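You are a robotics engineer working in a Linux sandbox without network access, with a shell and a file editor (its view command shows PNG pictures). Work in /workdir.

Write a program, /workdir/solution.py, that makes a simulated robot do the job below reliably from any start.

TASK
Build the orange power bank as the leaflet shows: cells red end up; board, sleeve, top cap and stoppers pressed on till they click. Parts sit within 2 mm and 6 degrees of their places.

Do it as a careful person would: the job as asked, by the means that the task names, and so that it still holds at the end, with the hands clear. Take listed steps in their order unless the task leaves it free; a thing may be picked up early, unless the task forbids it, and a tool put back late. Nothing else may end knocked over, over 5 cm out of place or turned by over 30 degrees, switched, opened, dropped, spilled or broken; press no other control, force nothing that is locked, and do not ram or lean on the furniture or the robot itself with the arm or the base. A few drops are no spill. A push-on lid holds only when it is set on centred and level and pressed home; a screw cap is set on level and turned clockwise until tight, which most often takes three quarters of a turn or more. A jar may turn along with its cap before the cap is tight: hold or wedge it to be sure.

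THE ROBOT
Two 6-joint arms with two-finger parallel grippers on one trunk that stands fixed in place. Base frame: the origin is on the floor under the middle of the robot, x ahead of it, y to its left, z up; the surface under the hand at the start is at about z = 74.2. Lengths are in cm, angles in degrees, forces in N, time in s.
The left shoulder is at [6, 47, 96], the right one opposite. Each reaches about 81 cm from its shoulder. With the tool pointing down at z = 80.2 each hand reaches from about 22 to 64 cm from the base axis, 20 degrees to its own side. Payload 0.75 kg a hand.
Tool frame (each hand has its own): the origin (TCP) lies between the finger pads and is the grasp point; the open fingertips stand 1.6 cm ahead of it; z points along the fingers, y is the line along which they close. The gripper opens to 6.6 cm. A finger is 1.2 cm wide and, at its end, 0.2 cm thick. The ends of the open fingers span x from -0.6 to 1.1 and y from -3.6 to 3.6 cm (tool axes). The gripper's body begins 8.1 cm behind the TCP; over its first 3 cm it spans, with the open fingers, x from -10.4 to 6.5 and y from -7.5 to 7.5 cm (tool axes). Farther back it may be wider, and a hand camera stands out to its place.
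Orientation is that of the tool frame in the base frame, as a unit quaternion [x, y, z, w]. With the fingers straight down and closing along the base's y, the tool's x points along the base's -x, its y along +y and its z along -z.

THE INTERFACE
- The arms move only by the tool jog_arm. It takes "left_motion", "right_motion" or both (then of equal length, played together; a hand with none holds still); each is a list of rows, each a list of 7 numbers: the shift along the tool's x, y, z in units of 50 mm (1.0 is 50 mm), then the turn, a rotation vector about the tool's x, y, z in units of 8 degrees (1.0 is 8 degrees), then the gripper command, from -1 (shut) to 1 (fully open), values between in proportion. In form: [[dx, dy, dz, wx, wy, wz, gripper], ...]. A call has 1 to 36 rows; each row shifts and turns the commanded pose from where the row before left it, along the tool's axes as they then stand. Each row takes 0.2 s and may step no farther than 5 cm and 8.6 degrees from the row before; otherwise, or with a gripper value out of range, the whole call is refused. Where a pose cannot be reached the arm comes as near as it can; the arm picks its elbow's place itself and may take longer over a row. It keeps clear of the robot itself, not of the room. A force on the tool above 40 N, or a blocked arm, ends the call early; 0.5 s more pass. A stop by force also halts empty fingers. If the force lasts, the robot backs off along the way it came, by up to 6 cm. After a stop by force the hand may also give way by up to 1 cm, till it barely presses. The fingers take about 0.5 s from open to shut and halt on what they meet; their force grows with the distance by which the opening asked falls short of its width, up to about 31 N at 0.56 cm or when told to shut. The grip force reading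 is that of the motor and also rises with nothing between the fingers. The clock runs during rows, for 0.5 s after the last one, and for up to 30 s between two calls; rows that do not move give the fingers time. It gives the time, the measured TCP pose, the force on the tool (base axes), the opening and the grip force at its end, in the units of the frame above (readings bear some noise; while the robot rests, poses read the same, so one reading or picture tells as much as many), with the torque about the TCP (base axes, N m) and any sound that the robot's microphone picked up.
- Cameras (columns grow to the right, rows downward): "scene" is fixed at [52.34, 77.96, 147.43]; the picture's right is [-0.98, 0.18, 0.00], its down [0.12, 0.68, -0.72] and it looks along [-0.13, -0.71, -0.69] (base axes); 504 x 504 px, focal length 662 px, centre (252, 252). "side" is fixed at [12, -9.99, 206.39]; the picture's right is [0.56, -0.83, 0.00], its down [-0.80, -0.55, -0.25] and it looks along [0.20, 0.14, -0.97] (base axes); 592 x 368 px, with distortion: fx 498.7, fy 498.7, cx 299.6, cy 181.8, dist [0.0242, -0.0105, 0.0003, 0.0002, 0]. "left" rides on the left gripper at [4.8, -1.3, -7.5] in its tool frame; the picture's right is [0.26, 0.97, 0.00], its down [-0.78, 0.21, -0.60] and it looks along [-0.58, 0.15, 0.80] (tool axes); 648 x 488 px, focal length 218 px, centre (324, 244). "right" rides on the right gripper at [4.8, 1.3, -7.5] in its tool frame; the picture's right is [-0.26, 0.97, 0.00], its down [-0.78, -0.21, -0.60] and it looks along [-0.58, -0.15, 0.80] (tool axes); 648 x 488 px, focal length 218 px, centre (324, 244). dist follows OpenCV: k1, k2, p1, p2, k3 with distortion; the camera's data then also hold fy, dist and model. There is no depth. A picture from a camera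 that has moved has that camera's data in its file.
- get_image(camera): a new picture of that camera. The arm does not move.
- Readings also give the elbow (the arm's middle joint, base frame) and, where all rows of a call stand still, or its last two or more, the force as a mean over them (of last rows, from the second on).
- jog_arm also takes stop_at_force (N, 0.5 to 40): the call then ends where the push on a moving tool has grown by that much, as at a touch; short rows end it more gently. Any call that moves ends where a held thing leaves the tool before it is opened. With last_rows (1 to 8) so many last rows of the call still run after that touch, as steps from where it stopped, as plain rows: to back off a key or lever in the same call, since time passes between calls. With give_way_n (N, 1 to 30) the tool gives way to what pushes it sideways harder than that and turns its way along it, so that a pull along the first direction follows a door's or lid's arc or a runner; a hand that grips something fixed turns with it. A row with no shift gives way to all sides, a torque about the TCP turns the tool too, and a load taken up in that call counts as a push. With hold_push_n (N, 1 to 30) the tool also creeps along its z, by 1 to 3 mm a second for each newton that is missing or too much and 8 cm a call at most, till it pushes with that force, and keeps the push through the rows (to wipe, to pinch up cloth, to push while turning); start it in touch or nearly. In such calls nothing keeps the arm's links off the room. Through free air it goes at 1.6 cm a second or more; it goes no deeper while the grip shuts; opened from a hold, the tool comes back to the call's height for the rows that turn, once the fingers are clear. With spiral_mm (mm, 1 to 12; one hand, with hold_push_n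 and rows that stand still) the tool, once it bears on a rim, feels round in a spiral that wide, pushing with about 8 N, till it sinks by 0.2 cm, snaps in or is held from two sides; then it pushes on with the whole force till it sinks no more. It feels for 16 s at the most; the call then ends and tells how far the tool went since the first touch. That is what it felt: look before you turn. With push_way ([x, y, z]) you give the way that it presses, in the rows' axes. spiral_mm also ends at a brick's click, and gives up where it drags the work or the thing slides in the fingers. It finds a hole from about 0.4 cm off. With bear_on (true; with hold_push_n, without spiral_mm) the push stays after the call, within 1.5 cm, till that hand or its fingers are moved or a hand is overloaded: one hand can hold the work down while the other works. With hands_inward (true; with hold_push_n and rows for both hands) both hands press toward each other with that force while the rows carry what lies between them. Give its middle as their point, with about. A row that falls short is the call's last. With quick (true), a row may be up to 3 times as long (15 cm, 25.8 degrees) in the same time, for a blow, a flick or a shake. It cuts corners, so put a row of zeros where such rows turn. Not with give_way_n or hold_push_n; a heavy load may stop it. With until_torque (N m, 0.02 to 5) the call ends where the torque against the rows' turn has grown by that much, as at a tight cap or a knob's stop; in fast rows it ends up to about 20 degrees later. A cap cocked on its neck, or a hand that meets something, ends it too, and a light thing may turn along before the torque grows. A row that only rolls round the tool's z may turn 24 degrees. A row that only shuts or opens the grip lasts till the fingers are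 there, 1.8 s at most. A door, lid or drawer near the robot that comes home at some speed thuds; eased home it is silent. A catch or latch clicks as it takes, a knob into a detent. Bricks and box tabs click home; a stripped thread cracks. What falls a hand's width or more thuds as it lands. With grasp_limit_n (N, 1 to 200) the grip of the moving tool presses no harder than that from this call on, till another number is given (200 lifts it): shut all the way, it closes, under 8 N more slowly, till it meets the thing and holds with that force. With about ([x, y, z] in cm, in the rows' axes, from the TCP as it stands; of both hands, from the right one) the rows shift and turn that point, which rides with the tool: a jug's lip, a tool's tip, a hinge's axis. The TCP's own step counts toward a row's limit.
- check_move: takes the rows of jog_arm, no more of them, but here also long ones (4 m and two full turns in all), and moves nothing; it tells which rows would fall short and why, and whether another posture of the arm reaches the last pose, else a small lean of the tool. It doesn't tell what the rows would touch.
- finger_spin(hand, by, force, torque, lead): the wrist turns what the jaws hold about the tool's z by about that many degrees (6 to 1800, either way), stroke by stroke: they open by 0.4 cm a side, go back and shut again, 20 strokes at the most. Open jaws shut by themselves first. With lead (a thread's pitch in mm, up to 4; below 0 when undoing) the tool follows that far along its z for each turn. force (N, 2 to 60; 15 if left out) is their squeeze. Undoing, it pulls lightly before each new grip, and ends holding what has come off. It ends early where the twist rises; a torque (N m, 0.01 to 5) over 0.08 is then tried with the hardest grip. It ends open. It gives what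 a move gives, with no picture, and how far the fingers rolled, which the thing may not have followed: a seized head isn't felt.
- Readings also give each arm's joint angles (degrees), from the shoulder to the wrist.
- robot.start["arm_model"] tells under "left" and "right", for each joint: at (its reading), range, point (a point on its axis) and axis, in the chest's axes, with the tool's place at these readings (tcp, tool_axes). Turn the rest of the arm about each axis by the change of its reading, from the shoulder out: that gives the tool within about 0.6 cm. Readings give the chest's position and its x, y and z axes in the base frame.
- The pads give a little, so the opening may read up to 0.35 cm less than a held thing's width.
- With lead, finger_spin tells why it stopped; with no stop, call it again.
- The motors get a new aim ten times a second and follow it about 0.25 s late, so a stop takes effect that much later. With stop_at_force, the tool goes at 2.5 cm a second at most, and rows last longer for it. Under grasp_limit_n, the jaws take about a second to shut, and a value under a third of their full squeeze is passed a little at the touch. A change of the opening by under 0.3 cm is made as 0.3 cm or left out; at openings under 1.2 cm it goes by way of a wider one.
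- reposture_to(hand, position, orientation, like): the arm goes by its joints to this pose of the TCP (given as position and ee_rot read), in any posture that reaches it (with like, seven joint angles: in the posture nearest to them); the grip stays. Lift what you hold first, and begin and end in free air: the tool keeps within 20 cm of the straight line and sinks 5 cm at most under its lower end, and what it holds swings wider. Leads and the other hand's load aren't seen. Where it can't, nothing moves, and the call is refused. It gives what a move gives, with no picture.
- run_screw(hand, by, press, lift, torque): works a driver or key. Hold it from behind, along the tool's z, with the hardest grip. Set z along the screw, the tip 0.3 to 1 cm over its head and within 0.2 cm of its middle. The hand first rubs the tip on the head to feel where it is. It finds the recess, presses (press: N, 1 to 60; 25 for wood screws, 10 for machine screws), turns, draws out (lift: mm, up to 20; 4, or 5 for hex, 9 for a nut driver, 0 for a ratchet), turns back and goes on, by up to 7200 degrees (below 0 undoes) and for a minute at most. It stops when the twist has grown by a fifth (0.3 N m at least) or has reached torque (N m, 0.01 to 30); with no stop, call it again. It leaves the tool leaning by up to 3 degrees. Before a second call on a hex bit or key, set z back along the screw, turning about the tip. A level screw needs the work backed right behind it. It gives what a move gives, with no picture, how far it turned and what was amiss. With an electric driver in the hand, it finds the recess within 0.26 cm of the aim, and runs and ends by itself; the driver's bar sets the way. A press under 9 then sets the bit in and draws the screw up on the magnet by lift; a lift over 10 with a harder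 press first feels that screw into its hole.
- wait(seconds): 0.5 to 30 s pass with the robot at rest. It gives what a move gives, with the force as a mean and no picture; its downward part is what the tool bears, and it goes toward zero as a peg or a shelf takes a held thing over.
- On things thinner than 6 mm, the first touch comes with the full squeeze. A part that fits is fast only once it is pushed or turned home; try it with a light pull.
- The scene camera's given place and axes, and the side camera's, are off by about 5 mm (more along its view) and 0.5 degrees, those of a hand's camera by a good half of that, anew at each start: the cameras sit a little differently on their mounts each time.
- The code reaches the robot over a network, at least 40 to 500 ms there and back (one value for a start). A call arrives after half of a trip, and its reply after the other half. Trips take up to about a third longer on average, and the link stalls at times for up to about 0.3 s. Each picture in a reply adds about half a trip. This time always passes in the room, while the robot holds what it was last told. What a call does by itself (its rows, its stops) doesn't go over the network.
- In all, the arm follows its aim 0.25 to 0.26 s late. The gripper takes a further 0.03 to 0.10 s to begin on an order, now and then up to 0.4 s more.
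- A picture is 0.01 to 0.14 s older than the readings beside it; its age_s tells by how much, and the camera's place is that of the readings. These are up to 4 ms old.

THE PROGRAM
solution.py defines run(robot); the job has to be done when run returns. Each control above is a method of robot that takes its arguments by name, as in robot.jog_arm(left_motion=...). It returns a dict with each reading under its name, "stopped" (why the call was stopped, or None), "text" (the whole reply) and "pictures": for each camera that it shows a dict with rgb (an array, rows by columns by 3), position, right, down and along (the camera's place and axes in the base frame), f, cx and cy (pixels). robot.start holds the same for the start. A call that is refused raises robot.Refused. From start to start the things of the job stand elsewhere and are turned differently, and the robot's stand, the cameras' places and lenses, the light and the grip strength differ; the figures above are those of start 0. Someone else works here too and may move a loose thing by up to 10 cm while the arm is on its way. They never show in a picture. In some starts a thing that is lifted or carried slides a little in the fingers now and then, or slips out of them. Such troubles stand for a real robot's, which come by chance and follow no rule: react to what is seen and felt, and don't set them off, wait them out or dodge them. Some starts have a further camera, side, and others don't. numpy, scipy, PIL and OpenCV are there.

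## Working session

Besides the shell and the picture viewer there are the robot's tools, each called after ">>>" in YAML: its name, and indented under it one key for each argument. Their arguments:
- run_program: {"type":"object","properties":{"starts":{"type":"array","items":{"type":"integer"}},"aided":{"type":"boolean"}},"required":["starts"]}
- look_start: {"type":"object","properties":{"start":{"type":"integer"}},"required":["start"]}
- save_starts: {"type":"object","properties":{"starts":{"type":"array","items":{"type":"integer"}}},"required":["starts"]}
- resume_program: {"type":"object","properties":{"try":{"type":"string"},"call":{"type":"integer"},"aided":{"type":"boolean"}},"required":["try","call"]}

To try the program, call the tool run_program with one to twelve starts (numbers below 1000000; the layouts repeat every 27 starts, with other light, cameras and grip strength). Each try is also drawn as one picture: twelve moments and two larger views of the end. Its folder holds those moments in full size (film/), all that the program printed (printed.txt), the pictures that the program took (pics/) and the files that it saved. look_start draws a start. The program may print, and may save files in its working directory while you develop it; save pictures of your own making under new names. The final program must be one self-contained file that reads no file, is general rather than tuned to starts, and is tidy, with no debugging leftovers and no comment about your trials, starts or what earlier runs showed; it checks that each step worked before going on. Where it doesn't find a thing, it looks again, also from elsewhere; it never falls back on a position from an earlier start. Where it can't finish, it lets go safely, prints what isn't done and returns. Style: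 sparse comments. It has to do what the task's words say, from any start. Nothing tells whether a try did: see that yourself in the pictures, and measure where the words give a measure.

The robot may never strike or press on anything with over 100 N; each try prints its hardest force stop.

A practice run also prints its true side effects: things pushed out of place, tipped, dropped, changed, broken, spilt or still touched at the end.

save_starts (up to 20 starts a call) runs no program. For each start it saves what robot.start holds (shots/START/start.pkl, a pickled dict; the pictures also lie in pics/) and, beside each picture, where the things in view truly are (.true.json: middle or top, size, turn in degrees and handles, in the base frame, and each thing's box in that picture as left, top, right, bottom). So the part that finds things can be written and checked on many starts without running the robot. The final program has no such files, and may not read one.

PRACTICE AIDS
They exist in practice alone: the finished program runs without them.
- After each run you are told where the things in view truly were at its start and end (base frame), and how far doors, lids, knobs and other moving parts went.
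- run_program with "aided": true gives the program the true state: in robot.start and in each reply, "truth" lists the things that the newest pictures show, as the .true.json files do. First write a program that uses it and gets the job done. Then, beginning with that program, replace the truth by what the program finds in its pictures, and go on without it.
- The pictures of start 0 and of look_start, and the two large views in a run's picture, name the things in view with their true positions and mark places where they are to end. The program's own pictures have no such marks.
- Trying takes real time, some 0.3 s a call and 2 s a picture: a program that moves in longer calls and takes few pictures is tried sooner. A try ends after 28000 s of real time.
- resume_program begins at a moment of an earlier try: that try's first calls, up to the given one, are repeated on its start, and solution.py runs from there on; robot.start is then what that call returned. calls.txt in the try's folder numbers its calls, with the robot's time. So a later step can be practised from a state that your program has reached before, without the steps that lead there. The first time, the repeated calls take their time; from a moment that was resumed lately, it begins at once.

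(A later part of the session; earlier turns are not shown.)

```bash
cd /workdir && cat src/j_task.py
```

```text
from i_table import *  #DEV


# ---------------------------------------------------------------- the job

# What each part is lined up with.
GUIDES = {CELL: (CARRIER, CELL), FRAME: (CARRIER, CELL), BOARD: (FRAME,), SLEEVE: (FRAME, BOARD),
          CAP: (SLEEVE,), STOPPER: (CAP, SLEEVE)}
# How the fingertips push on each part: their opening, the height of the face, and their yaws.
PUSHES = {CELL: (0, 6.5, range(0, 360, 45)), FRAME: (2.2, 0.8, (0, 180)), BOARD: (2.2, 0.16, (0, 180)),
          SLEEVE: (5.9, 8.7, (35, 145, 215, 325)), CAP: (3.0, 1.0, (0, 180)), STOPPER: (0, 1.2, (90, 270))}
ELBOW_ROOM = 8.5
# How far beside its seat a part is tried: along the pads, and across them.
ASIDES = np.array([(0, 0), (0, 0), (0.15, 0), (-0.15, 0), (0, 0.13), (0, -0.13), (0.27, 0), (-0.27, 0)])
# Turns about x and y, in degrees, from which a part that lies the wrong way may be let fall the last bit.
TIPS = {CELL: [(0, 180), (0, 120), (0, 140)], STOPPER: [(0, 70), (0, 110), (20, 0)],
        **dict.fromkeys((FRAME, BOARD, CAP), [(0, 180), (0, 25), (0, 50), (0, 62), (0, 72), (25, 0), (50, 0)])}


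def releases(part):
    """The attitudes in which a part may be put down."""
    rolls = np.arange(0, 360, 45 if part.shape is CELL else 180) * DEG
    tips = [turn(0, x * DEG) @ turn(1, y * DEG) for x, y in TIPS.get(part.shape, []) if part.pose[2, 2] < 0.7]
    return [lie @ turn(2, roll) for lie in KIT[part.shape].lies + tips for roll in (rolls if abs(lie[2, 2]) < 0.99 else [0])]


def seats_of(step):
    """The seat, turned in all the ways in which the part looks the same."""
    return step.seat @ turn(2, np.arange(0, 360, 15 if step.shape is CELL else 180) * DEG)


class Builder:
    def __init__(self, robot):
        self.table = Table()
        self.left, self.right = (Hand(robot, side, self.table) for side in ("left", "right"))
        self.hand = self.right
        self.first_views = []
        self.right_ready = self.sunk = False

    def use(self, hand):
        if hand is not self.hand:
            self.hand.park()
            self.hand = hand
        return hand

    def prepare(self):
        """Calibrates the left arm and finds the parts."""
        table, hand = self.table, self.use(self.left)
        for lift in (0, 4, 8):
            views = hand.survey(lift * DEG)
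            self.first_views += views
            try:
                calibrate(hand, self.first_views)
            except Failed:
                continue
            table.parts = []
            table.find_room(views)
            post = table.mat + SHELF_POST - hand.shoulder[:2]
            hand.limits[0, 0] = np.arcsin(ELBOW_ROOM / norm(post)) - np.arctan2(post[1], post[0])
            for shape in (SLEEVE, CELL, CARRIER, CAP):
                table.find(shape, views)
            if len(table.parts) >= 5:
                recalibrate(hand, self.first_views, table.parts)
                table.levelled = True
                table.update(views)
                return self.check_stoppers()
        raise Failed("the parts were not found")

    def check_stoppers(self):
        """Has a close look at each stopper that is in doubt, and seeks another where one proves false."""
        for _ in range(6):
            for part in [part for part in self.table.loose(STOPPER) if not part.checked][:1]:
                self.table.inspect(part, self.use(self.left).look_round(pos(part.middle), 4.0, 4))
                self.table.find(STOPPER, self.table.views)

    def search(self, shape, lift):
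        """Looks over the whole table again, and then closely at the likeliest places."""
        table, hand = self.table, self.use(self.left)
        table.ruled_out = []
        table.update(hand.survey(lift))
        for poses in table.hints(shape, table.views, 2, KIT[shape].lies):
            if not table.loose(shape):
                table.find(shape, hand.look_round(apply(poses[0], shape.middle)[0], 9, 4))

    def fetch(self, shape):
        """The loose parts of this shape. Where there are none, it looks for them again."""
        for lift in (6, 10, None):
            if shape is STOPPER:
                self.check_stoppers()
            if self.table.loose(shape):
                return self.table.loose(shape)
            if lift:
                self.search(shape, lift * DEG)
        raise Failed(f"no {shape.name} is to be found")

    def plan_install(self, step, part, pose):
        return plan_move(self.left, Part(part.shape, pose), self.table.stack @ seats_of(step), self.table.solids(part),
                         True, {CELL: (0, 0.6, 1.25), STOPPER: (0, 0.15)}.get(step.shape, (0,)))

    def spots_for(self, hand, part):
        """Poses in which the hand may let the part go for the left one, their costs, and which leave it upright."""
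        places, costs = self.table.free_spots(part, [self.left.shoulder] + [hand.shoulder] * (hand is self.right))
        if not len(places):
            raise Failed("there is no room on the mat")
        index, yaw = grid(range(len(places)), range(0, 360, 15)).T
        shape, solids, found = part.shape, self.table.solids(part), []
        for lie in releases(part):
            goals = lying(shape, lie, places[index].T, yaw * DEG)
            fall = inv(goals[0]) @ resting(shape, goals[0])
            cost = costs[index] + prospects(self.left, shape, goals @ fall, solids) + 8 * norm(untwist(fall)[3:])
            cost += crowding(clearance(goals @ fall, [(shape.surface, 0.6)], solids))
            for pose in part.dead_ends:
                cost[norm(gap(pose, goals @ fall) / np.repeat([6, 25 * DEG], 3)) < 1] = np.inf
            found.append((goals, cost, (goals @ fall)[:, 2, 2] > 0.7))
        return [np.concatenate(column) for column in zip(*found)]

    def best_move(self, part):
        """The best way to bring a part into easy reach, or to stand it up: the hand, and its plan."""
        best = self.left, Plan(np.inf, None, None)
        for hand, extra in ((self.left, 0), (self.right, 4)):
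            if best[1].cost > extra + 4:
                goals, costs, _ = self.spots_for(hand, part)
                plan = plan_move(hand, part, goals, self.table.solids(part), False, goal_costs=costs + extra)
                if plan.cost < best[1].cost:
                    best = hand, plan._replace(goal=resting(part.shape, goals[plan.goal]))
        return best

    def plan_restage(self, step, part):
        """The best move after which the part stands, or lies so that it can be stood up or built in."""
        for _ in range(8):
            hand, plan = self.best_move(part)
            if plan.grasp is None or plan.goal[2, 2] > 0.7 or hand is self.right:
                break
            goals, costs, upright = self.spots_for(hand, part)
            useful = upright | (plan.goal[2, 2] < -0.7) & (goals[:, 2, 2] > -0.5)
            onward = plan_move(hand, Part(part.shape, plan.goal), goals[useful], self.table.solids(part), False,
                               goal_costs=costs[useful])
            if min(onward.cost, self.plan_install(step, part, plan.goal).cost) < np.inf:
                break
            part.dead_ends.append(plan.goal)
        return hand, plan

    def make_ready(self, hand):
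        """Turns to a hand. The right one is calibrated at its first use, and plans for it must then be made anew."""
        self.use(hand)
        if hand is self.left or self.right_ready:
            return True
        calibrate(hand, hand.survey(6 * DEG), self.first_views)
        note("   right", hand.cal_info[:2], hand.errors / ERROR_SPREAD)  #DBG
        self.right_ready = True
        return False

    def restage(self, part, hand, plan):
        note("== restage", part.shape.name, hand.side, "%.1f" % plan.cost, pos(part.pose), "->", pos(plan.goal), plan.goal[2, :3], "lean %.0f skew %.0f" % (np.arccos(-(part.pose @ plan.grasp.pose)[2, 2]) / DEG, plan.grasp.skew / DEG))  #DBG
        if self.make_ready(hand):
            part.dead_ends.append(part.pose)
            hand.pick(part, plan.grasp)
            self.put_away(hand)

    def best_shove(self, part):
        """The best way to slide a part into reach, or away from what hems it in."""
        table, solids, hands = self.table, self.table.solids(part), (self.left, self.right)
        grasps = grasps_from_above(part, False)[::3]

        def drawback(pose):
            place = apply(pose, part.shape.middle)[0, :2]
            effort = min(np.min(strain(hand, pose @ grasps.pose) + 2 * grasps.cost, initial=35) for hand in hands)
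            far = min(norm(place - self.left.shoulder[:2]), norm(place - self.right.shoulder[:2]) + 3)
            room = clearance(pose[None], [(part.shape.surface, 0)], solids, enough=3.0)[0]
            off_mat = np.maximum(np.abs(place - table.mat) + 1 - MAT_SIZE / 2, 0).sum()
            return effort + max(far - 55, 0) + 3 * (3 - room) + 3 * off_mat

        return plan_shove(hands, part, solids, drawback)

    def shove(self, part):
        """Tells whether there was a way to do so."""
        plan = self.best_shove(part)
        if plan.arm: note("== shove", part.shape.name, plan.arm.side, "%.1f" % plan.cost, pos(part.middle), pos(plan.end) - pos(plan.start), "lean %.0f" % (np.arccos(-plan.start[2, 2]) / DEG))  #DBG
        if plan.arm and self.make_ready(plan.arm):
            plan.arm.shove(part, plan)
            self.recover()
        return plan.arm is not None

    def guides(self, step):
        return [part for part in self.table.built() if part.shape in GUIDES[step.shape]]

    def see_stack(self, parts, view):
        """Follows the stack where it has slid to, by some of its parts. Tells whether it was seen."""
        shape, pose, others = merged(parts), self.table.stack, self.table.solids(*parts)
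        spread = [0.5, 0.5, 0.015, 0.001, 0.001, 0.1]
        result = fit(shape, pose, [view], spread, others, 0.45)
        if result.support < 0.55:
            shifts = grid(span(0.9, 0.1), span(0.9, 0.1), [0])
            result = max(result, locate(shape, variants(shape, pose, span(9, 3)), shifts, 0.1, [view], spread, others),
                         key=merit)
        show(view, shape, result, others, "stack", pose)  #DBG
        if result.support < 0.42 or result.count < 25:
            return False
        self.table.move_stack(result.pose)
        return True

    def lookout(self, step, over):
        """A pose near the one over the seat from which the stack is seen past the held part."""
        hand, shape = self.left, merged(self.guides(step))
        offsets = grid((0, -2, -4, -6), span(8, 4), (0, 2.0, 5.0)) @ turn(2, yaw_of(over))[:3, :3].T
        poses = shift(*offsets.T) @ over
        room = clearance(poses, hand.clouds(), self.table.solids(hand.held), MAT_Z)
        costs = strain(hand, poses) / 20 + norm(offsets) / 14 + np.interp(room, [0.2, 1.0], [20, 0])
        others = self.table.solids(hand.held, *self.guides(step))
        for k in np.flatnonzero(costs < costs.min() + 2):
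            held = [solid.moved(poses[k] @ hand.hold) for solid in hand.held.shape.solids]
            view = hand.view.moved_to(poses[k])
            points, along = edges_in_sight(shape, self.table.stack, view, others + held)[:2]
            ends = view.project(apply(self.table.stack, np.array([points, points + along])))
            costs[k] -= np.log(np.minimum(norm(ends[1] - ends[0]) / 5, 1).sum() + 10)
        return poses[costs.argmin()]

    def enter(self, step, seat, aside):
        """Lines the held part up over its seat, or that far aside, and starts it in. Tells how far short it stopped."""
        hand = self.left
        hand.travel(self.lookout(step, raised(self.table.stack @ seat, step.above + 1.3) @ inv(hand.hold)))
        seen = hand.see_held()
        found = self.see_stack(self.guides(step), hand.view)
        if not seen and hand.pinching():  # It may just not stand out against the stack.
            hand.travel(raised(hand.pose, 6))
            seen = hand.see_held()
        if not seen:
            raise Failed(f"the {step.shape.name} is not seen in the fingers")
        if not found:
            raise Failed("the stack is not where it was")
        across = unit(hand.pose[:3, 1] * [1, 1, 0])
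        goal, point = shift(*aside @ np.array([np.cross(across, UP), across])) @ self.table.stack @ seat, pos(hand.hold)
        offsets = grid(span(0.5, 0.5), span(0.5, 0.5), [step.above + 1.5])
        poses = shift(*offsets.T) @ goal @ inv(hand.hold)
        room = clearance(poses, hand.clouds(), self.table.solids(hand.held), enough=0.85)
        hand.travel(poses[(room - norm(offsets[:, :2]) / 10).argmax()], margin=0.6)
        for _ in range(3):
            miss = hand.close_in(raised(goal, step.entry + 0.2) @ inv(hand.hold), point, -UP, 0.09)
            if norm(miss[:2]) < 0.12:
                break
        note("  above", miss)  #DBG
        depth = min(step.entry + 0.1, 0.5)
        miss = hand.nudge(point, pos(raised(goal, step.entry - depth)), learn=0)
        note("  enter", miss, hand.force)  #DBG
        return miss[2]

    def lower(self, step, seat):
        """Takes the part down to its seat, or as far as the fingers have room."""
        hand = self.left
        depths = np.arange(0.15, pos(hand.pose @ hand.hold)[2] - pos(self.table.stack @ seat)[2] + 0.15, 0.15)
        if step.shape is CELL and len(depths):
            room = clearance(raised(hand.pose, -depths), hand_clouds(hand.opening + 0.5), self.table.solids(hand.held))
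            depths = depths[np.minimum.accumulate(room) > 0.08]
        if len(depths):
            hand.sink(depths[-1])
        note("  lower", pos(inv(self.table.stack @ seat) @ hand.pose @ hand.hold), hand.force)  #DBG

    def offset(self, step, part):
        """The seat that is turned most like the part, and the part's shift and turn from it."""
        seats = seats_of(step)
        gaps = gap(self.table.stack @ seats, part.pose)
        k = norm(gaps[:, 3:]).argmin()
        return seats[k], gaps[k]

    def is_home(self, step):
        return self.left.snapped if step.clicks else self.sunk

    def is_started(self, step, part, rise=0.0):
        """Whether the part is in its seat, if not yet home."""
        off = self.offset(step, part)[1] - rise * np.eye(6)[2]
        if self.is_home(step):
            return norm(off[:3]) < 1.2
        return (norm(off[:2]) < 0.6 and -0.5 < off[2] < max(step.entry - 0.25, 0.38)
                and norm(off[3:5]) < 10 * DEG and abs(off[5]) < 10 * DEG)

    def start_in(self, step, seat):
        """Tries the held part on its seat and beside it till it goes in. Tells how much too high the arm reads there."""
        hand, rise = self.left, 0.0

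        def draw_out():
            hand.line(raised(hand.pose, MAT_Z + seat[2, 3] + step.entry + 1 - pos(hand.pose @ hand.hold)[2]))

        for tries, aside in enumerate(ASIDES):
            if tries == 1 and step.shape in (CAP, STOPPER):  # They sink in so little that the rim has to be felt.
                rise = np.clip(self.enter(step, seat, np.array([0.5, 0.5])) - 0.52, -0.05, 0.25)
                note("  rise %.2f" % rise)  #DBG
                draw_out()
            if self.enter(step, raised(seat, rise), aside) < 0.39:
                self.lower(step, raised(seat, rise))
                hand.see_held()
                note("  seen", self.offset(step, hand.held)[1] / np.r_[1, 1, 1, DEG, DEG, DEG])  #DBG
                if self.is_started(step, hand.held, rise):
                    return rise
            draw_out()
        raise Failed(f"the {step.shape.name} does not go in")

    def install(self, step, part, plan):
        hand, seat = self.use(self.left), seats_of(step)[plan.goal]
        note("==", step.name, "%.1f" % plan.cost, pos(part.pose), "lean %.0f" % (np.arccos(-plan.grasp.pose[2, 2]) / DEG), plan.grasp.width, plan.grasp.cost)  #DBG
        self.sunk, level = False, MAT_Z + seat[2, 3]
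        hand.pick(part, plan.grasp)
        level += self.start_in(step, seat)
        if step.clicks:
            hand.press(pos(hand.hold), level - 0.3, 28)
        self.sunk = pos(part.pose)[2] < level + 0.2
        hand.release(0.6 if step.shape is CELL else 1.2)
        self.see_placed(step, part)

    def see_placed(self, step, part):
        """Checks that the part is in its seat, once the fingers are off it."""
        views, others, home = [self.left.look()], self.table.solids(part), self.is_home(step)
        socketed = step.shape in (CELL, STOPPER)
        if socketed:
            self.see_stack(self.guides(step), views[0])
        seat, off = self.offset(step, part)
        pose = self.table.stack @ seat
        heights = [0] if home else np.arange(0, max(off[2], 0) + 0.1, 0.1)
        if step.shape is STOPPER and not home:  # One picture cannot tell whether it stands on the cap.
            views, heights = views + self.left.look_round(pos(pose), 5.0, 2), np.arange(0, 0.65, 0.1)
        tilt = 0.002 if home and step.shape is not CELL else 0.04
        result = locate(step.shape, [pose], grid(span(0.6, 0.1), span(0.6, 0.1), heights), 0.1, views,
                        [0.3, 0.3, 0.02, tilt, tilt, 0.1], others)
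        show(views[0], part.shape, result, others, "placed", pose)  #DBG
        seen = result.support > 0.45
        part.pose = result.pose if seen else pose
        if socketed and norm(gap(pose, part.pose)[:2]) < 0.45:
            part.pose = raised(pose, max(pos(part.pose)[2] - pos(pose)[2], 0))
        if not seen and not (home and step.clicks):
            self.sunk = False
            raise Failed(f"the {step.shape.name} is not seen in its seat")

    def push(self, step, part, force, slack):
        """Pushes the part home with the fingertips, and feels whether it stands within the slack of its height."""
        hand, (opening, face, yaws) = self.use(self.left), PUSHES[step.shape]
        poses = placed(*apply(part.pose, face * UP)[0], yaw_of(part.pose) + np.array(yaws) * DEG) @ DOWN @ shift(*-TIP)
        goal = poses[(strain(hand, poses) + norm(gap(hand.pose, poses)[:, 3:]) / 5).argmin()]
        level, hand.target = MAT_Z + step.seat[2, 3] + face, part
        hand.anchor()
        hand.set_grip(opening)
        hand.travel(raised(goal, 2.2), margin=0.5)
        hand.close_in(raised(goal, 0.6), TIP, -UP)
        hand.sink(hand.place_of(TIP)[2] - level + 0.1)
        hand.press(TIP, level - 0.3, force)
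        note("  pushed %.2f" % (hand.place_of(TIP)[2] - level), hand.force, hand.snapped)  #DBG
        self.sunk = abs(hand.place_of(TIP)[2] - level) < slack
        hand.line(raised(hand.pose, 2))
        hand.grip = WIDE
        hand.line(raised(hand.pose, 1.5))
        self.see_placed(step, part)

    def finish(self, step, part):
        """Gets a part that is in its seat home."""
        for force, slack in zip((28, 35) if step.clicks else (16, 28), (0.3, 0.55)):
            if not self.is_home(step):
                self.push(step, part, force, slack)
        if not self.is_home(step):
            return False
        part.seat = self.offset(step, part)[0]
        self.table.move_stack(self.table.stack if step.shape in (CELL, STOPPER) else part.pose @ inv(part.seat))
        self.left.snapped = self.sunk = False
        return True

    def lane(self, part):
        """How much it matters that the hand has room to take a part up, and the low points that it will pass."""
        for give in (0.0, 0.5):
            self.table.give = give
            grasp = self.best_move(part)[1].grasp
            if grasp is not None:
                cloud = np.vstack([cloud for cloud, _ in hand_clouds(grasp.opening)])
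                points = apply(part.pose @ grasp.pose @ shift(z=[0, -BACK_OFF]), cloud).reshape(-1, 3)
                return 1.5 if part.pose[2, 2] > 0.7 and not give else 11, points[points[:, 2] < MAT_Z + 10.5]
        raise Failed(f"the {part.shape.name} cannot be reached")

    def mark_lanes(self):
        """Notes the room that is needed for the parts that follow the cells."""
        table, everything = self.table, self.table.parts
        table.parts = [part for part in everything if part.shape not in (CARRIER, CELL)]
        for part in table.parts:
            with contextlib.suppress(Failed):
                table.lanes.append(self.lane(part))
        table.parts, table.give = everything, 0.0

    def set_carrier(self):
        """The carrier stays where it is unless there is a much better place to build."""
        carrier = self.fetch(CARRIER)[0]
        if not self.table.lanes:
            self.mark_lanes()

        def drawback(pose):
            against_foam = clearance(pose[None], [(SLEEVE.surface, 0)], self.table.foams)[0] < 0.08
            return self.table.site_costs(pos(pose)[None, :2], self.left.shoulder)[0] + 6 * against_foam

        note("  site", drawback(carrier.pose))  #DBG
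        if drawback(carrier.pose) > 4 and carrier.moves < 4:
            hand, plan = self.plan_restage(STEPS[0], carrier)
            if plan.grasp is not None and drawback(plan.goal) < drawback(carrier.pose) - 3:
                self.restage(carrier, hand, plan)
                return False
        carrier.seat = np.eye(4)
        self.table.move_stack(carrier.pose)
        return True

    def advance(self, step):
        """Takes the step one move further. Tells whether it is done."""
        if step.shape is CARRIER:
            return self.set_carrier()
        parts = self.fetch(step.shape)
        started = [part for part in parts if self.is_started(step, part)][:1]
        if started and self.finish(step, *started):
            return True
        plans = [(self.plan_install(step, part, part.pose), part) for part in started or parts]
        for direct, part in sorted(plans, key=lambda entry: entry[0].cost):
            if direct.cost > 8:
                hand, plan = self.plan_restage(step, part)
                if plan.grasp is not None and (direct.grasp is None or
                                               plan.cost + self.plan_install(step, part, plan.goal).cost < direct.cost):
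                    if abs(plan.grasp.skew) < 25 * DEG or part.moves > 3 or not self.shove(part):
                        self.restage(part, hand, plan)
                    return False
            if direct.grasp is not None:
                self.install(step, part, direct)
                return False
        if not started and any(part.moves < 8 and self.shove(part) for part in parts):
            return False
        self.table.give = min(self.table.give + 0.25, 0.5)
        raise Failed(f"the {step.shape.name} cannot be reached")

    def recover(self):
        """Looks at what has become of the part in hand, and puts it down if it is still held."""
        hand, table = self.hand, self.table
        if hand.held and not hand.see_held() and not hand.pinching():
            hand.held.pose, hand.held = resting(hand.held.shape, hand.held.pose), None
        doubted = hand.target if hand.target in table.parts and hand.target.seat is None and not hand.held else None
        place = pos(doubted.middle) if doubted else hand.place_of(TIP)
        with contextlib.suppress(Failed):
            hand.line(raised(hand.pose, 2.5))
        if not hand.held:
            hand.set_grip(WIDE)
        views = hand.look_round(np.r_[place[:2], MAT_Z + 1], 13, 4)
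        if doubted and not hand.snapped:
            table.forget(doubted)
        table.update(views, hand.held)
        if hand.held:
            self.put_away(hand)

    def put_away(self, hand):
        """Puts the held part down where it can best be taken up again, given how it sits in the fingers."""
        part = hand.held
        for drop in (0, 0, 0.4, 0.4, 1.0):
            goals, costs, _ = self.spots_for(hand, part)
            if hand.grasp.skew:
                costs[norm(goals[:, 2, :3] - part.pose[2, :3]) > 0.5] = np.inf
            goals = raised(goals, drop)
            k = best_goal(hand, goals @ inv(hand.hold), hand.opening, costs, self.table.solids(part))[1]
            note("  put", k is not None and (pos(goals[k]), goals[k][2, :3]))  #DBG
            if k is not None and hand.put_down(goals[k]):
                return
        raise Failed(f"the {part.shape.name} cannot be put down")

    def do(self, step):
        trouble, troubled, self.table.give = "it did not go home", False, 0.0
        for _ in range(14):
            try:
                if troubled:
                    self.recover()
                troubled = False
                if self.advance(step):
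                    return
            except Failed as failure:
                trouble, troubled = failure, True
                note("!! ", step.name, failure); failing(self)  #DBG
        raise Failed(trouble)

    def clear_away(self):
        for action in ([self.put_away] if self.hand.held else []) + [Hand.park]:
            try:
                action(self.hand)
            except Failed as failure:
                print(f"While clearing the hand: {failure}.")


def run(robot):
    builder, done = Builder(robot), 0
    try:
        builder.prepare()
        checkpoint(builder, 0)  #DBG
        for step in STEPS:
            builder.do(step)
            done += 1
            checkpoint(builder, done)  #DBG
        print("The power bank is built.")
    except (Failed, robot.Refused) as failure:
        print(f"Stopped: {failure}. Not done: {', '.join(step.name for step in STEPS[done:])}.")
    builder.clear_away()
def checkpoint(builder, done): pass  #DBG
def failing(builder): pass  #DBG
```

```bash
cd /workdir && cat src/i_table.py
```

```text
from h_hand import *  #DEV


# ---------------------------------------------------------------- finding things

CORNER, SCALE, SIZE = np.array([14.0, -22.0]), 0.15, (400, 560)
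MAT_SIZE, MAT_THICKNESS = np.array([35.0, 50.0]), 0.2
SHELF_POST = np.array([-8.0, 41.0])  # From the middle of the mat.
EASY_REACH = 41


def ramp(value, low, high):
    return np.clip((value - low) / (high - low), 0, 1)


def tint(view, grey, colour):
    """How much each pixel has of a colour, the mat's grey being known."""
    r, g, b = np.moveaxis(cv2.GaussianBlur(view.rgb.astype(np.float32), (0, 0), 0.7) / grey, -1, 0)
    light = (r + g + b) / 3
    r, g, b = (channel / (light + 0.1) for channel in (r, g, b))
    return {"green": lambda: ramp(g - np.maximum(r, b), 0.04, 0.14),
            "orange": lambda: ramp(r - b, 0.4, 0.65) * ramp(g - b, 0.1, 0.2),
            "blue": lambda: ramp(b - g, 0.08, 0.2) * ramp(g - r, 0.55, 0.35),
            "pink": lambda: ramp(r - g, 0.1, 0.2) * ramp(g - b, 0.22, 0.14),
            "dark": lambda: ramp(light, 0.85, 0.5) * ramp(np.abs(r - b), 0.35, 0.2)}[colour]()


def corneredness(view, solids):
    free = cv2.erode(view.without(solids), np.ones((3, 3)))[..., None]
    x, y = (slope * free for slope in view.slope(0.7))
    size = norm(x) + norm(y) + 0.06
    xx, xy, yy = (cv2.GaussianBlur(np.sum(a * b, -1) / size ** 2, (0, 0), 3.5) for a, b in ((x, x), (x, y), (y, y)))
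    return np.sqrt(np.maximum(xx + yy - np.hypot(xx - yy, 2 * xy), 0))


def chart(views, images, z, solids=()):
    """The mean of the images on a level plane, leaving out what the solids hide."""
    total = weights = 0
    xs, ys = (CORNER[k] + SCALE * np.arange(SIZE[k], dtype=np.float32) for k in (0, 1))
    for view, image in zip(views, images):
        flat, seen, _ = view.laid_on(shift(*CORNER, z), SCALE, SIZE, image, view.without(solids))
        x, y, height = pos(view.pose) - z * UP
        weight = seen * height ** 2 / (height ** 2 + (xs - x) ** 2 + (ys[:, None] - y) ** 2) ** 2 * 400
        weight = weight.reshape(weight.shape + (1,) * (flat.ndim - 2))
        total, weights = total + weight * flat, weights + weight
    return (total / (weights + 0.02)).astype(np.float32)


def peaks(score, count, apart):
    """Places and pixels of the chart's highest peaks."""
    size = int(apart / SCALE) * 2 + 1
    rows, columns = np.nonzero((score == cv2.dilate(score, np.ones((size, size)))) & (score > 0))
    order = np.argsort(-score[rows, columns])[:count]
    return [(CORNER + SCALE * np.array([j, i]), (i, j)) for i, j in zip(rows[order], columns[order])]


def edge_field(image, faint):
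    """The way in which the edges run, as the cosine and sine of twice their angle; short where they are faint."""
    x, y = (cv2.Sobel(image, -1, k, 1 - k).reshape(image.shape) for k in (1, 0))
    return np.sum([x * x - y * y, 2 * x * y], -1) / (np.sum(x * x + y * y, -1) + faint ** 2)


def footprints(layer, length, width, count):
    """Where a rectangle stands out in a chart, of a tint by its area, of colours by its outline: score, place, yaw."""
    side = span(np.hypot(length, width) / 2 + 1.5, SCALE)
    points = np.stack(np.broadcast_arrays(side, side[:, None], 0), -1)
    yaws = np.arange(0, 180, 6) * DEG if abs(length - width) > 0.1 else np.zeros(1)
    block = prism(length, width, -9, 9, 0.3 if len(yaws) > 1 else length / 2)
    distances = np.float32([block.moved(turn(2, yaw)).distance(points) for yaw in yaws])
    if layer.ndim == 2:
        areas = [(np.float32(d < 0), np.clip(0.75 - np.abs(d - 0.75), 0, 0.4)) for d in distances]
        scores = [cv2.filter2D(layer, -1, inside / inside.sum() - 0.7 * around / around.sum()) for inside, around in areas]
    else:
        lines = edge_field(layer, 80)
        rims = [edge_field(np.tanh(d / 0.15)[..., None], 2) for d in distances]
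        scores = [sum(cv2.filter2D(line, -1, kernel) for line, kernel in zip(lines, rim)) / np.hypot(*rim).sum()
                  for rim in rims]
    best, which = np.max(scores, 0), np.argmax(scores, 0)
    return [(best[at], place, yaws[which[at]]) for place, at in peaks(best, count, min(length, width) * 0.8)]


def nearest_views(views, place, count=5):
    seen = [view for view in views if view.shows(view.project(place[None]))[0]]
    return sorted(seen, key=lambda view: norm(pos(view.pose) - place))[:count]


def find_leaflet(views, mat):
    """The leaflet leans back beyond the mat. Its print is sharp on that plane, and darkest 10 cm right of its middle."""
    greys = [view.rgb.mean(2, dtype=np.float32) for view in views]
    prints = [np.tanh((cv2.GaussianBlur(g, (0, 0), 1.5) - cv2.GaussianBlur(g, (0, 0), 5)) / 10) for g in greys]

    def flattened(images, corner, size):
        plane = corner @ turn(1, np.pi / 2) @ turn(2, np.pi / 2)
        return np.array([flat * seen for flat, seen, _ in
                         (view.laid_on(plane, 0.4, size, image) for view, image in zip(views, images))])

    def sharpness(base):
        flats = flattened(prints, base @ shift(y=-18), (90, 45))
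        return np.sum(flats.sum(0) ** 2 - (flats ** 2).sum(0))

    beyond, yaw = grid(np.arange(1, 15, 0.7), span(9, 3) * DEG).T
    base = max(placed(mat[0] + MAT_SIZE[0] / 2 + beyond, mat[1], MAT_Z, yaw) @ turn(1, LEAFLET_LEAN), key=sharpness)
    strips = flattened(greys, base @ shift(0, -30, 2.5), (100, 13))
    light = (strips.sum(0) + 20) / ((strips > 0).sum(0) + 0.1)
    darkest = -30 + 0.4 * (11 + np.convolve(light.mean(0), np.ones(23), "valid").argmin())
    return prism(4, 45, 0, 28, at=(2, darkest + 10)).moved(base)


LEAFLET_LEAN = 20 * DEG
UPRIGHT, ON_FACE, ON_END, ON_HEAD = np.eye(4), turn(0, np.pi / 2), turn(1, np.pi / 2), turn(0, np.pi)
# How many there are of a shape, how they mostly lie, and at what share of their height they show best.
Kind = collections.namedtuple("Kind", "count lies plainest")
KIT = {SLEEVE: Kind(1, [ON_FACE, UPRIGHT, ON_END], 1.0), CELL: Kind(6, [UPRIGHT, ON_FACE], 0.55),
       CARRIER: Kind(1, [UPRIGHT], 1.0), CAP: Kind(1, [UPRIGHT], 1.0), FRAME: Kind(1, [UPRIGHT], 0.7),
       BOARD: Kind(1, [UPRIGHT], 0.3), STOPPER: Kind(2, [UPRIGHT, ON_END, ON_HEAD], 0.6)}
ROBOT = ([prism(30, 140, 60, 88), prism(37, 140, 60, 81)]
         + [prism(19, 19, 70, 104, 9.5, at=(6, y)) for y in (47, -47)])


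def attitudes(shape, tilted):
    """Turns that cover the ways in which a part can lie: flat on a face, or tilted."""
    found = []
    for pitch in range(0, 181, 15):
        count = 1 if shape is CELL else max(2 * round(6 * np.sin(pitch * DEG)), 1)
        for roll in np.arange(count) * 180 / count:
            if tilted != (pitch % 90 == roll % 90 == 0):
                yaws = np.arange(0, 360 if pitch % 180 else 1 if shape is CELL else 180, 12)
                found += list(turn(2, yaws * DEG) @ turn(1, pitch * DEG) @ turn(2, roll * DEG))
    return found


def relief(solids):
    """A chart of how high the solids stand above the mat."""
    heights = np.zeros(SIZE[::-1], np.float32)
    for solid in sorted(solids, key=lambda solid: solid.corners[:, 2].max()):
        rim = cv2.convexHull(np.int32(np.round((solid.corners[:, :2] - CORNER) / SCALE)))
        cv2.fillConvexPoly(heights, rim, solid.corners[:, 2].max() - MAT_Z)
    return heights


def is_propped(part):
    """Whether something lies under the part."""
    return pos(part.middle)[2] > apply(resting(part.shape, part.pose), part.shape.middle)[0, 2] + 0.2


def stopper_poses(place, floor=MAT_Z):
    return [lying(STOPPER, T, place, 0, floor) for T in attitudes(STOPPER, False)]


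def sureness(result):
    """A match's support, marked down where little of the part is seen."""
    return (result.support * result.count + 6) / (result.count + 25)


def distinct(shape, results, solids):
    """The fair matches, the best first, that lie neither in each other nor in the solids."""
    kept = []
    for result in sorted(results, key=lambda result: (0.45 - result.support) * result.count):
        part = Part(shape, result.pose)
        if result.support > 0.45 and all(solid.distance(pos(part.middle)) > 0 for solid in solids):
            kept.append(result)
            solids = solids + [part.hull]
    return kept


def top_end_up(pose, views):
    """The sleeve's pose with the right end as its top: the lettering on its broad faces is nearer to that end."""
    side = 5 * pose[2, 2]
    for view, face in itertools.product(views, (-1, 1)):
        spots = grid(span(2.4, 0.1), [2.6 * face], 4.35 + span(2.2, 0.1))
        pixels = view.project(apply(pose, spots))
        if face * unit(pos(inv(pose) @ view.pose) - spots.mean(0))[1] > 0.2 and view.shows(pixels).mean() > 0.9:
            colour = lookup(view.rgb, pixels).astype(float)
            pale = colour[:, 2] / (colour[:, 0] + 1)
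            side += ramp(pale - np.median(pale), 0.08, 0.25) * view.shows(pixels) @ (spots[:, 2] - 4.35)
    note("     lettering %.0f" % side, pose[2, :3])  #DBG
    return pose if side >= 0 else pose @ shift(z=8.7) @ turn(1, np.pi)


class Table:
    """What is known of the parts and of the things round them."""

    def __init__(self):
        self.parts, self.lost, self.foams, self.room = [], [], [], list(ROBOT)
        self.grey = self.stack = self.views = None
        self.mat = CORNER + SCALE * np.array(SIZE) / 2
        self.levelled = False
        self.ruled_out, self.lanes, self.uneven = [], [], []
        self.give = 0.0  # How far the hand may brush into foam and loose parts, where there is no other way.

    def solids(self, *but):
        """All that is in the way, but these parts. The things of the other job lie low, right of the mat."""
        edge = min([self.mat[1] - MAT_SIZE[1] / 2 - 2.5] + [pos(part.middle)[1] - 6.5 for part in self.parts])
        other_job = prism(MAT_SIZE[0], 40, MAT_Z, MAT_Z + 2.2, at=(self.mat[0], edge - 20))
        yielding = [solid.shrunk(self.give) for solid in solids_of(self.parts, *but, *self.built()) + self.foams]
        return solids_of(self.built(), *but) + yielding + self.room + [other_job]

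    def of(self, shape):
        return [part for part in self.parts if part.shape is shape]

    def loose(self, shape):
        return [part for part in self.of(shape) if part.seat is None]

    def built(self):
        return [part for part in self.parts if part.seat is not None]

    def move_stack(self, pose):
        self.stack = placed(*pos(pose)[:2], MAT_Z, yaw_of(pose))
        for part in self.built():
            part.pose = self.stack @ part.seat

    def find_room(self, views):
        """Finds the mat and its leaflet, and leaves room for the next leaflet and for the shelf on the left."""
        colours = chart(views, [view.rgb.astype(np.float32) for view in views], MAT_Z)
        middle = colours[150:380, 110:240].reshape(-1, 3)
        self.grey = np.median(middle[np.ptp(middle, axis=1) < 0.2 * middle.mean(1)], 0)
        r, g, b = np.moveaxis(colours / self.grey, -1, 0)
        matlike = (np.abs(r - b) < 0.04) & (np.abs(r - g) < 0.04) & (np.abs(g - 1) < 0.3)
        self.mat = peaks(cv2.blur(matlike.astype(np.float32), tuple((MAT_SIZE / SCALE).astype(int))), 1, 5)[0][0]
        far, right = self.mat + MAT_SIZE * [0.5, -0.5]
        other_leaflet = prism(4, 45, 0, 28, at=(2, -25.5)).moved(shift(far + 1, right, MAT_Z) @ turn(1, LEAFLET_LEAN))
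        shelf = prism(60, 40, MAT_Z, MAT_Z + 90, at=self.mat + SHELF_POST + [-30, 20])
        self.room = ROBOT + [find_leaflet(views, self.mat), other_leaflet, shelf]

    def find_foams(self, views):
        images = [tint(view, self.grey, "pink") for view in views]
        self.foams = []
        for height, least in ((1.85, 40), (0.8, 2)):
            pink = chart(views, images, MAT_Z + height, solids_of(self.parts) + self.foams) > 0.5
            pink = cv2.morphologyEx(pink.astype(np.uint8), cv2.MORPH_OPEN, np.ones((5, 5)))
            for contour in cv2.findContours(pink, cv2.RETR_EXTERNAL, cv2.CHAIN_APPROX_SIMPLE)[0]:
                middle, size, yaw = cv2.minAreaRect(contour)
                place, size = CORNER + SCALE * np.array(middle), SCALE * (np.array(size) + 1)
                if size.prod() > least and (np.abs(place - self.mat) < MAT_SIZE / 2).all():
                    self.foams.append(prism(*size + 0.4, 0, height).moved(placed(*place, MAT_Z, yaw * DEG)))

    def site_costs(self, places, shoulder):
        """What speaks against building at these places: the reach, and the room that the hand needs at other parts."""
        costs = 1.3 * np.maximum(np.abs(norm(places - shoulder[:2]) - EASY_REACH) - 5, 0)
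        for weight, points in self.lanes:
            room = norm(places[:, None] - points[:, :2]).min(1, initial=99) - norm(CARRIER.size[:2]) / 2
            costs += weight * np.interp(room, [-4, 0, 1.5], [1, 0.6, 0])
        return costs

    def free_spots(self, part, shoulders):
        """Places on the mat to put a part, within easy reach of these shoulders, and what speaks against each."""
        places = self.mat + grid(span(15, 1.5), span(22.5, 1.5))
        points = np.c_[places, np.full(len(places), MAT_Z + 0.5)]
        room = np.min([solid.distance(points) for solid in self.solids(part) + self.uneven]
                      + [*(MAT_SIZE / 2 + 1.5 - np.abs(places - self.mat)).T], 0)
        radius = norm(part.shape.size if part.shape is SLEEVE or part.pose[2, 2] < 0.7 else part.shape.size[:2]) / 2
        costs = np.where(room > 0.65 * radius + 1, 4 / np.maximum(room - 0.85 * radius, 0.5), np.inf)
        costs += norm(places - pos(part.pose)[:2]) / 30
        for shoulder in shoulders:
            costs += np.maximum(np.abs(norm(places - shoulder[:2]) - EASY_REACH) - 7, 0) / 3
        if part.shape is CARRIER:
            costs += self.site_costs(places, shoulders[0])
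        if self.built():
            costs += np.maximum(15 - norm(places - pos(self.stack)[:2]), 0) / 2
        chosen = []
        for k in np.argsort(costs):
            if len(chosen) < 6 and np.isfinite(costs[k]) and all(norm(places[k] - places[j]) > 4 for j in chosen):
                chosen.append(k)
        return places[chosen], costs[chosen]

    def in_bounds(self, place):
        near_mat = (np.abs(place - self.mat) < MAT_SIZE / 2 + [9, 11]).all()
        return near_mat and min(solid.distance(np.r_[place, MAT_Z + 0.5]) for solid in self.room) > 1

    def stopper_hints(self, views, count):
        solids = solids_of(self.parts) + self.foams
        layer = chart(views, [corneredness(view, solids) for view in views], MAT_Z + 0.7, solids)
        places = [place for place, _ in peaks(cv2.GaussianBlur(layer, (0, 0), 2), 120, 1.5)
                  if self.in_bounds(place) and all(norm(place - other) > 1.5 for other in self.ruled_out)]
        places.sort(key=lambda place: place[1] < self.mat[1] - MAT_SIZE[1] / 2 - 1)
        return [stopper_poses(place) for place in places[:count]]

    def hints(self, shape, views, count, lies, floor=MAT_Z):
        """Places where a part of this shape may be, the likeliest first, each with poses to try there."""
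        if shape is STOPPER:
            return self.stopper_hints(views, count)
        images = [tint(view, self.grey, shape.colour) if shape.colour else np.float32(view.rgb) for view in views]
        found = []
        for lie in lies:
            size = np.abs(lie[:3, :3]) @ shape.size
            layer = chart(views, images, floor + KIT[shape].plainest * size[2], solids_of(self.parts))
            for score, place, yaw in footprints(layer, *size[:2], count + 8):
                pose = lying(shape, lie, place, yaw, floor)
                if shape is CELL:
                    poses = [pose, pose @ shift(z=6.5) @ turn(1, np.pi)]
                else:
                    poses = variants(shape, pose, (-4, 0, 4), (0, -9, 9, -18, 18) if shape is BOARD else (0,))
                if score > 0.15 and self.in_bounds(place):
                    found.append((score, poses))
        return [poses for _, poses in sorted(found, key=lambda entry: -entry[0])[:count]]

    def fallen(self, part, views):
        """Where a lost part may have come to rest: in a seat, flat on the mat or on other things, or leaning."""
        shape, step = part.shape, 0.15 if part.shape is STOPPER else 0.3
        for coming in STEPS[len(self.built()):]:
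            if coming.shape is shape and self.built():
                yield variants(shape, self.stack @ coming.seat, span(15, 5), (0, -6, 6))
        spots = pos(part.middle)[:2] + grid(span(27 * step, step), span(27 * step, step))
        ground, near = relief(solids_of(self.parts) + self.foams), nearest_views(views, pos(part.middle), 4)
        for tilted in (False, True):
            found = []
            for T in attitudes(shape, tilted):
                body = apply(T, shape.body)
                z = (lookup(ground, (spots[:, None] + body[:, :2] - CORNER) / SCALE) - body[:, 2]).max(1)
                rise = z + body[:, 2].min()
                places = np.c_[spots, MAT_Z + z][(not tilted) | (rise > 0.03) & (rise < 0.6 + 9 * (shape is CELL))]
                if len(places) and near:
                    pose = shift(*places.mean(0)) @ T @ shift(*-shape.middle)
                    scores = scored(shape, pose, places - places.mean(0), step, near)
                    found.append((scores.max(), shift(*places[scores.argmax()] - places.mean(0)) @ pose))
            for _, pose in sorted(found, key=lambda entry: -entry[0])[:6]:
                yield variants(shape, pose, (-4, 0, 4), (0, -6, 6))

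    def settled(self, shape, result, views):
        """The match laid flat on the mat, or on the bare table beside it, unless the pictures speak against that."""
        flat = resting(shape, result.pose)
        place = apply(flat, shape.middle)[0, :2]
        if norm(gap(flat, result.pose)[3:]) > 6 * DEG and shape is not STOPPER:
            return result
        beyond = (np.abs(place - self.mat) - MAT_SIZE / 2).max()
        heights = [0] * int(beyond < 1.5) + [-MAT_THICKNESS] * int(beyond > -0.5)
        again = locate(shape, [flat] + (stopper_poses(place) if shape is STOPPER else []),
                       grid(span(0.45, 0.15), span(0.45, 0.15), heights), 0.15, views,
                       [0.3, 0.3, 0.02, 0.005, 0.005, 0.1], self.solids())
        sunk = foot(Part(shape, result.pose)) < MAT_Z + min(heights) - 0.2
        lying_cell = shape is CELL and abs(flat[2, 2]) < 0.5
        return again if sunk or lying_cell or again.support > result.support - 0.07 else result

    def is_absurd(self, shape, result):
        """Whether a match cannot be the part: in the table, in another thing, or among the other job's things."""
        part = Part(shape, result.pose)
        place = pos(part.middle)
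        if shape is STOPPER:
            buried = np.any([other.hull.distance(apply(part.middle, shape.body)) < 0 for other in self.parts], 0)
            if buried.mean() > 0.35 or any(norm(place - pos(other.middle)) < 1.3 for other in self.of(shape)):
                return True
            if any(norm(place[:2] - other) < 1 for other in self.ruled_out):
                return True
        astray = place[1] < self.mat[1] - MAT_SIZE[1] / 2 - 2 and sureness(result) < 0.65
        return result.count < 40 or astray or self.levelled and foot(part) < MAT_Z - 0.5

    def examine(self, shape, poses, views, within=0.75):
        """The best match for a part near one of the poses."""
        heights = (-0.1, 0.15, 0.45, 0.8) if self.levelled else span(1.2, 0.3)
        near = nearest_views(views, apply(poses[0], shape.middle)[0])
        shifts = grid(span(within, 0.15), span(within, 0.15), (-0.2, 0) if shape is STOPPER else heights)
        tilt = 0.1 if shape in (BOARD, STOPPER) else 0.04
        spread = [0.3, 0.3, 0.15, tilt, tilt, 0.1]
        result = locate(shape, poses, shifts, 0.15, near, spread, self.solids(), tries=6 if shape is STOPPER else 3)
        if shape is STOPPER and 0.45 < result.support < 0.68:
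            tipped = variants(shape, result.pose, (-6, 0, 6), (-20, -10, 10, 20))
            result = max(result, locate(shape, tipped, grid(*[span(0.2, 0.1)] * 3), 0.1, near, spread, self.solids()),
                         key=merit)
        if self.levelled and foot(Part(shape, result.pose)) < MAT_Z + 0.45:
            result = self.settled(shape, result, near)
        note("     hint", shape.name, apply(result.pose, shape.middle)[0], result.pose[2, :3], "%.2f %d" % result[1:3])  #DBG
        if shape is SLEEVE:
            result = result._replace(pose=top_end_up(result.pose, near))
        return result._replace(support=0) if self.is_absurd(shape, result) else result

    def find(self, shape, views):
        """Adds the missing parts of this shape, as far as the pictures show them."""
        kind, results = KIT[shape], []
        wanted, lost = kind.count - len(self.of(shape)), [part for part in self.lost if part.shape is shape]
        if not wanted:
            return
        lies = kind.lies + [ON_HEAD] * (len(kind.lies) == 1 and len(lost))
        for poses in itertools.chain(([part.pose] for part in lost), self.hints(shape, views, wanted + 6, lies),
                                     *(self.fallen(part, views) for part in lost)):
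            result = self.examine(shape, poses, views)
            results = distinct(shape, results + [result], solids_of(self.parts))
            if sum(sureness(result) > (0.7 if lost else 0.58) for result in results) >= wanted:
                break
        for result in results[:wanted]:
            part = lost.pop() if lost else Part(shape, None)
            part.pose, part.checked = result.pose, False
            self.parts.append(part)
        self.lost = [part for part in self.lost if part not in self.parts]

    def forget(self, part):
        self.parts.remove(part)
        self.lost.append(part)
        part.lost_at = part.pose

    def is_gone(self, shape, pose, views, *parts):
        near = nearest_views(views, apply(pose, shape.middle)[0])
        result = fit(shape, pose, near, [0.3, 0.3, 0.05, 0.01, 0.01, 0.05], self.solids(*parts), 0.3)
        note("     there?", shape.name, pos(pose), "%.2f %d" % result[1:3])  #DBG
        return result.count > 40 and result.support < 0.42

    def find_stack(self, views):
        built = self.built()
        top = max((part for part in built if part.shape in (CARRIER, FRAME, SLEEVE, CAP)), key=lambda p: p.seat[2, 3])
        self.parts = [part for part in self.parts if part not in built]
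        results = [self.examine(merged(built), [pose @ turn(2, a) @ inv(top.seat) for pose in poses for a in (0, np.pi)], views)
                   for poses in self.hints(top.shape, views, 4, [UPRIGHT], MAT_Z + top.seat[2, 3])]
        self.parts += built
        best = max(results, key=merit, default=None)
        if best and best.support > 0.45:
            self.move_stack(best.pose)

    def update(self, views, held=None):
        """Forgets the parts that are no longer where they were, and looks for all that is missing."""
        built, self.views = self.built(), views
        for part in [part for part in self.parts if part is not held and part not in built]:
            if self.is_gone(part.shape, part.pose, views, part):
                self.forget(part)
        if built and self.is_gone(merged(built), self.stack, views, *built):
            self.find_stack(views)
        for shape in KIT:
            if shape is STOPPER and len(views) == len(SURVEY):
                self.find_foams(views)
            self.find(shape, views)
        self.uneven += [part.hull for part in self.parts if part is not held and part not in built and is_propped(part)]

    def inspect(self, stopper, views):
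        """Judges a stopper anew by close pictures: so small a thing is easily mistaken from afar."""
        place, floor = pos(stopper.middle)[:2], foot(stopper) if foot(stopper) > MAT_Z + 1 else MAT_Z
        self.parts.remove(stopper)
        result = self.examine(STOPPER, [stopper.pose] + stopper_poses(place, floor), views, 1.5)
        if 0.38 < result.support < 0.68:  # It may lean on something.
            poses = shift(*place, floor + 0.6) @ np.array(attitudes(STOPPER, True)[::2]) @ shift(*-STOPPER.middle)
            leaning = self.examine(STOPPER, poses, views)
            result = leaning if leaning.support > max(0.64, result.support + 0.05) else result
        for view in views: show(view, STOPPER, result, self.solids(), "inspect%d" % id(view), stopper.pose)  #DBG
        if result.support > 0.55:
            stopper.pose, stopper.checked = result.pose, True
            self.parts.append(stopper)
            return
        self.ruled_out.append(place)
        if stopper.lost_at is not None:
            stopper.pose = stopper.lost_at
            self.lost.append(stopper)
```

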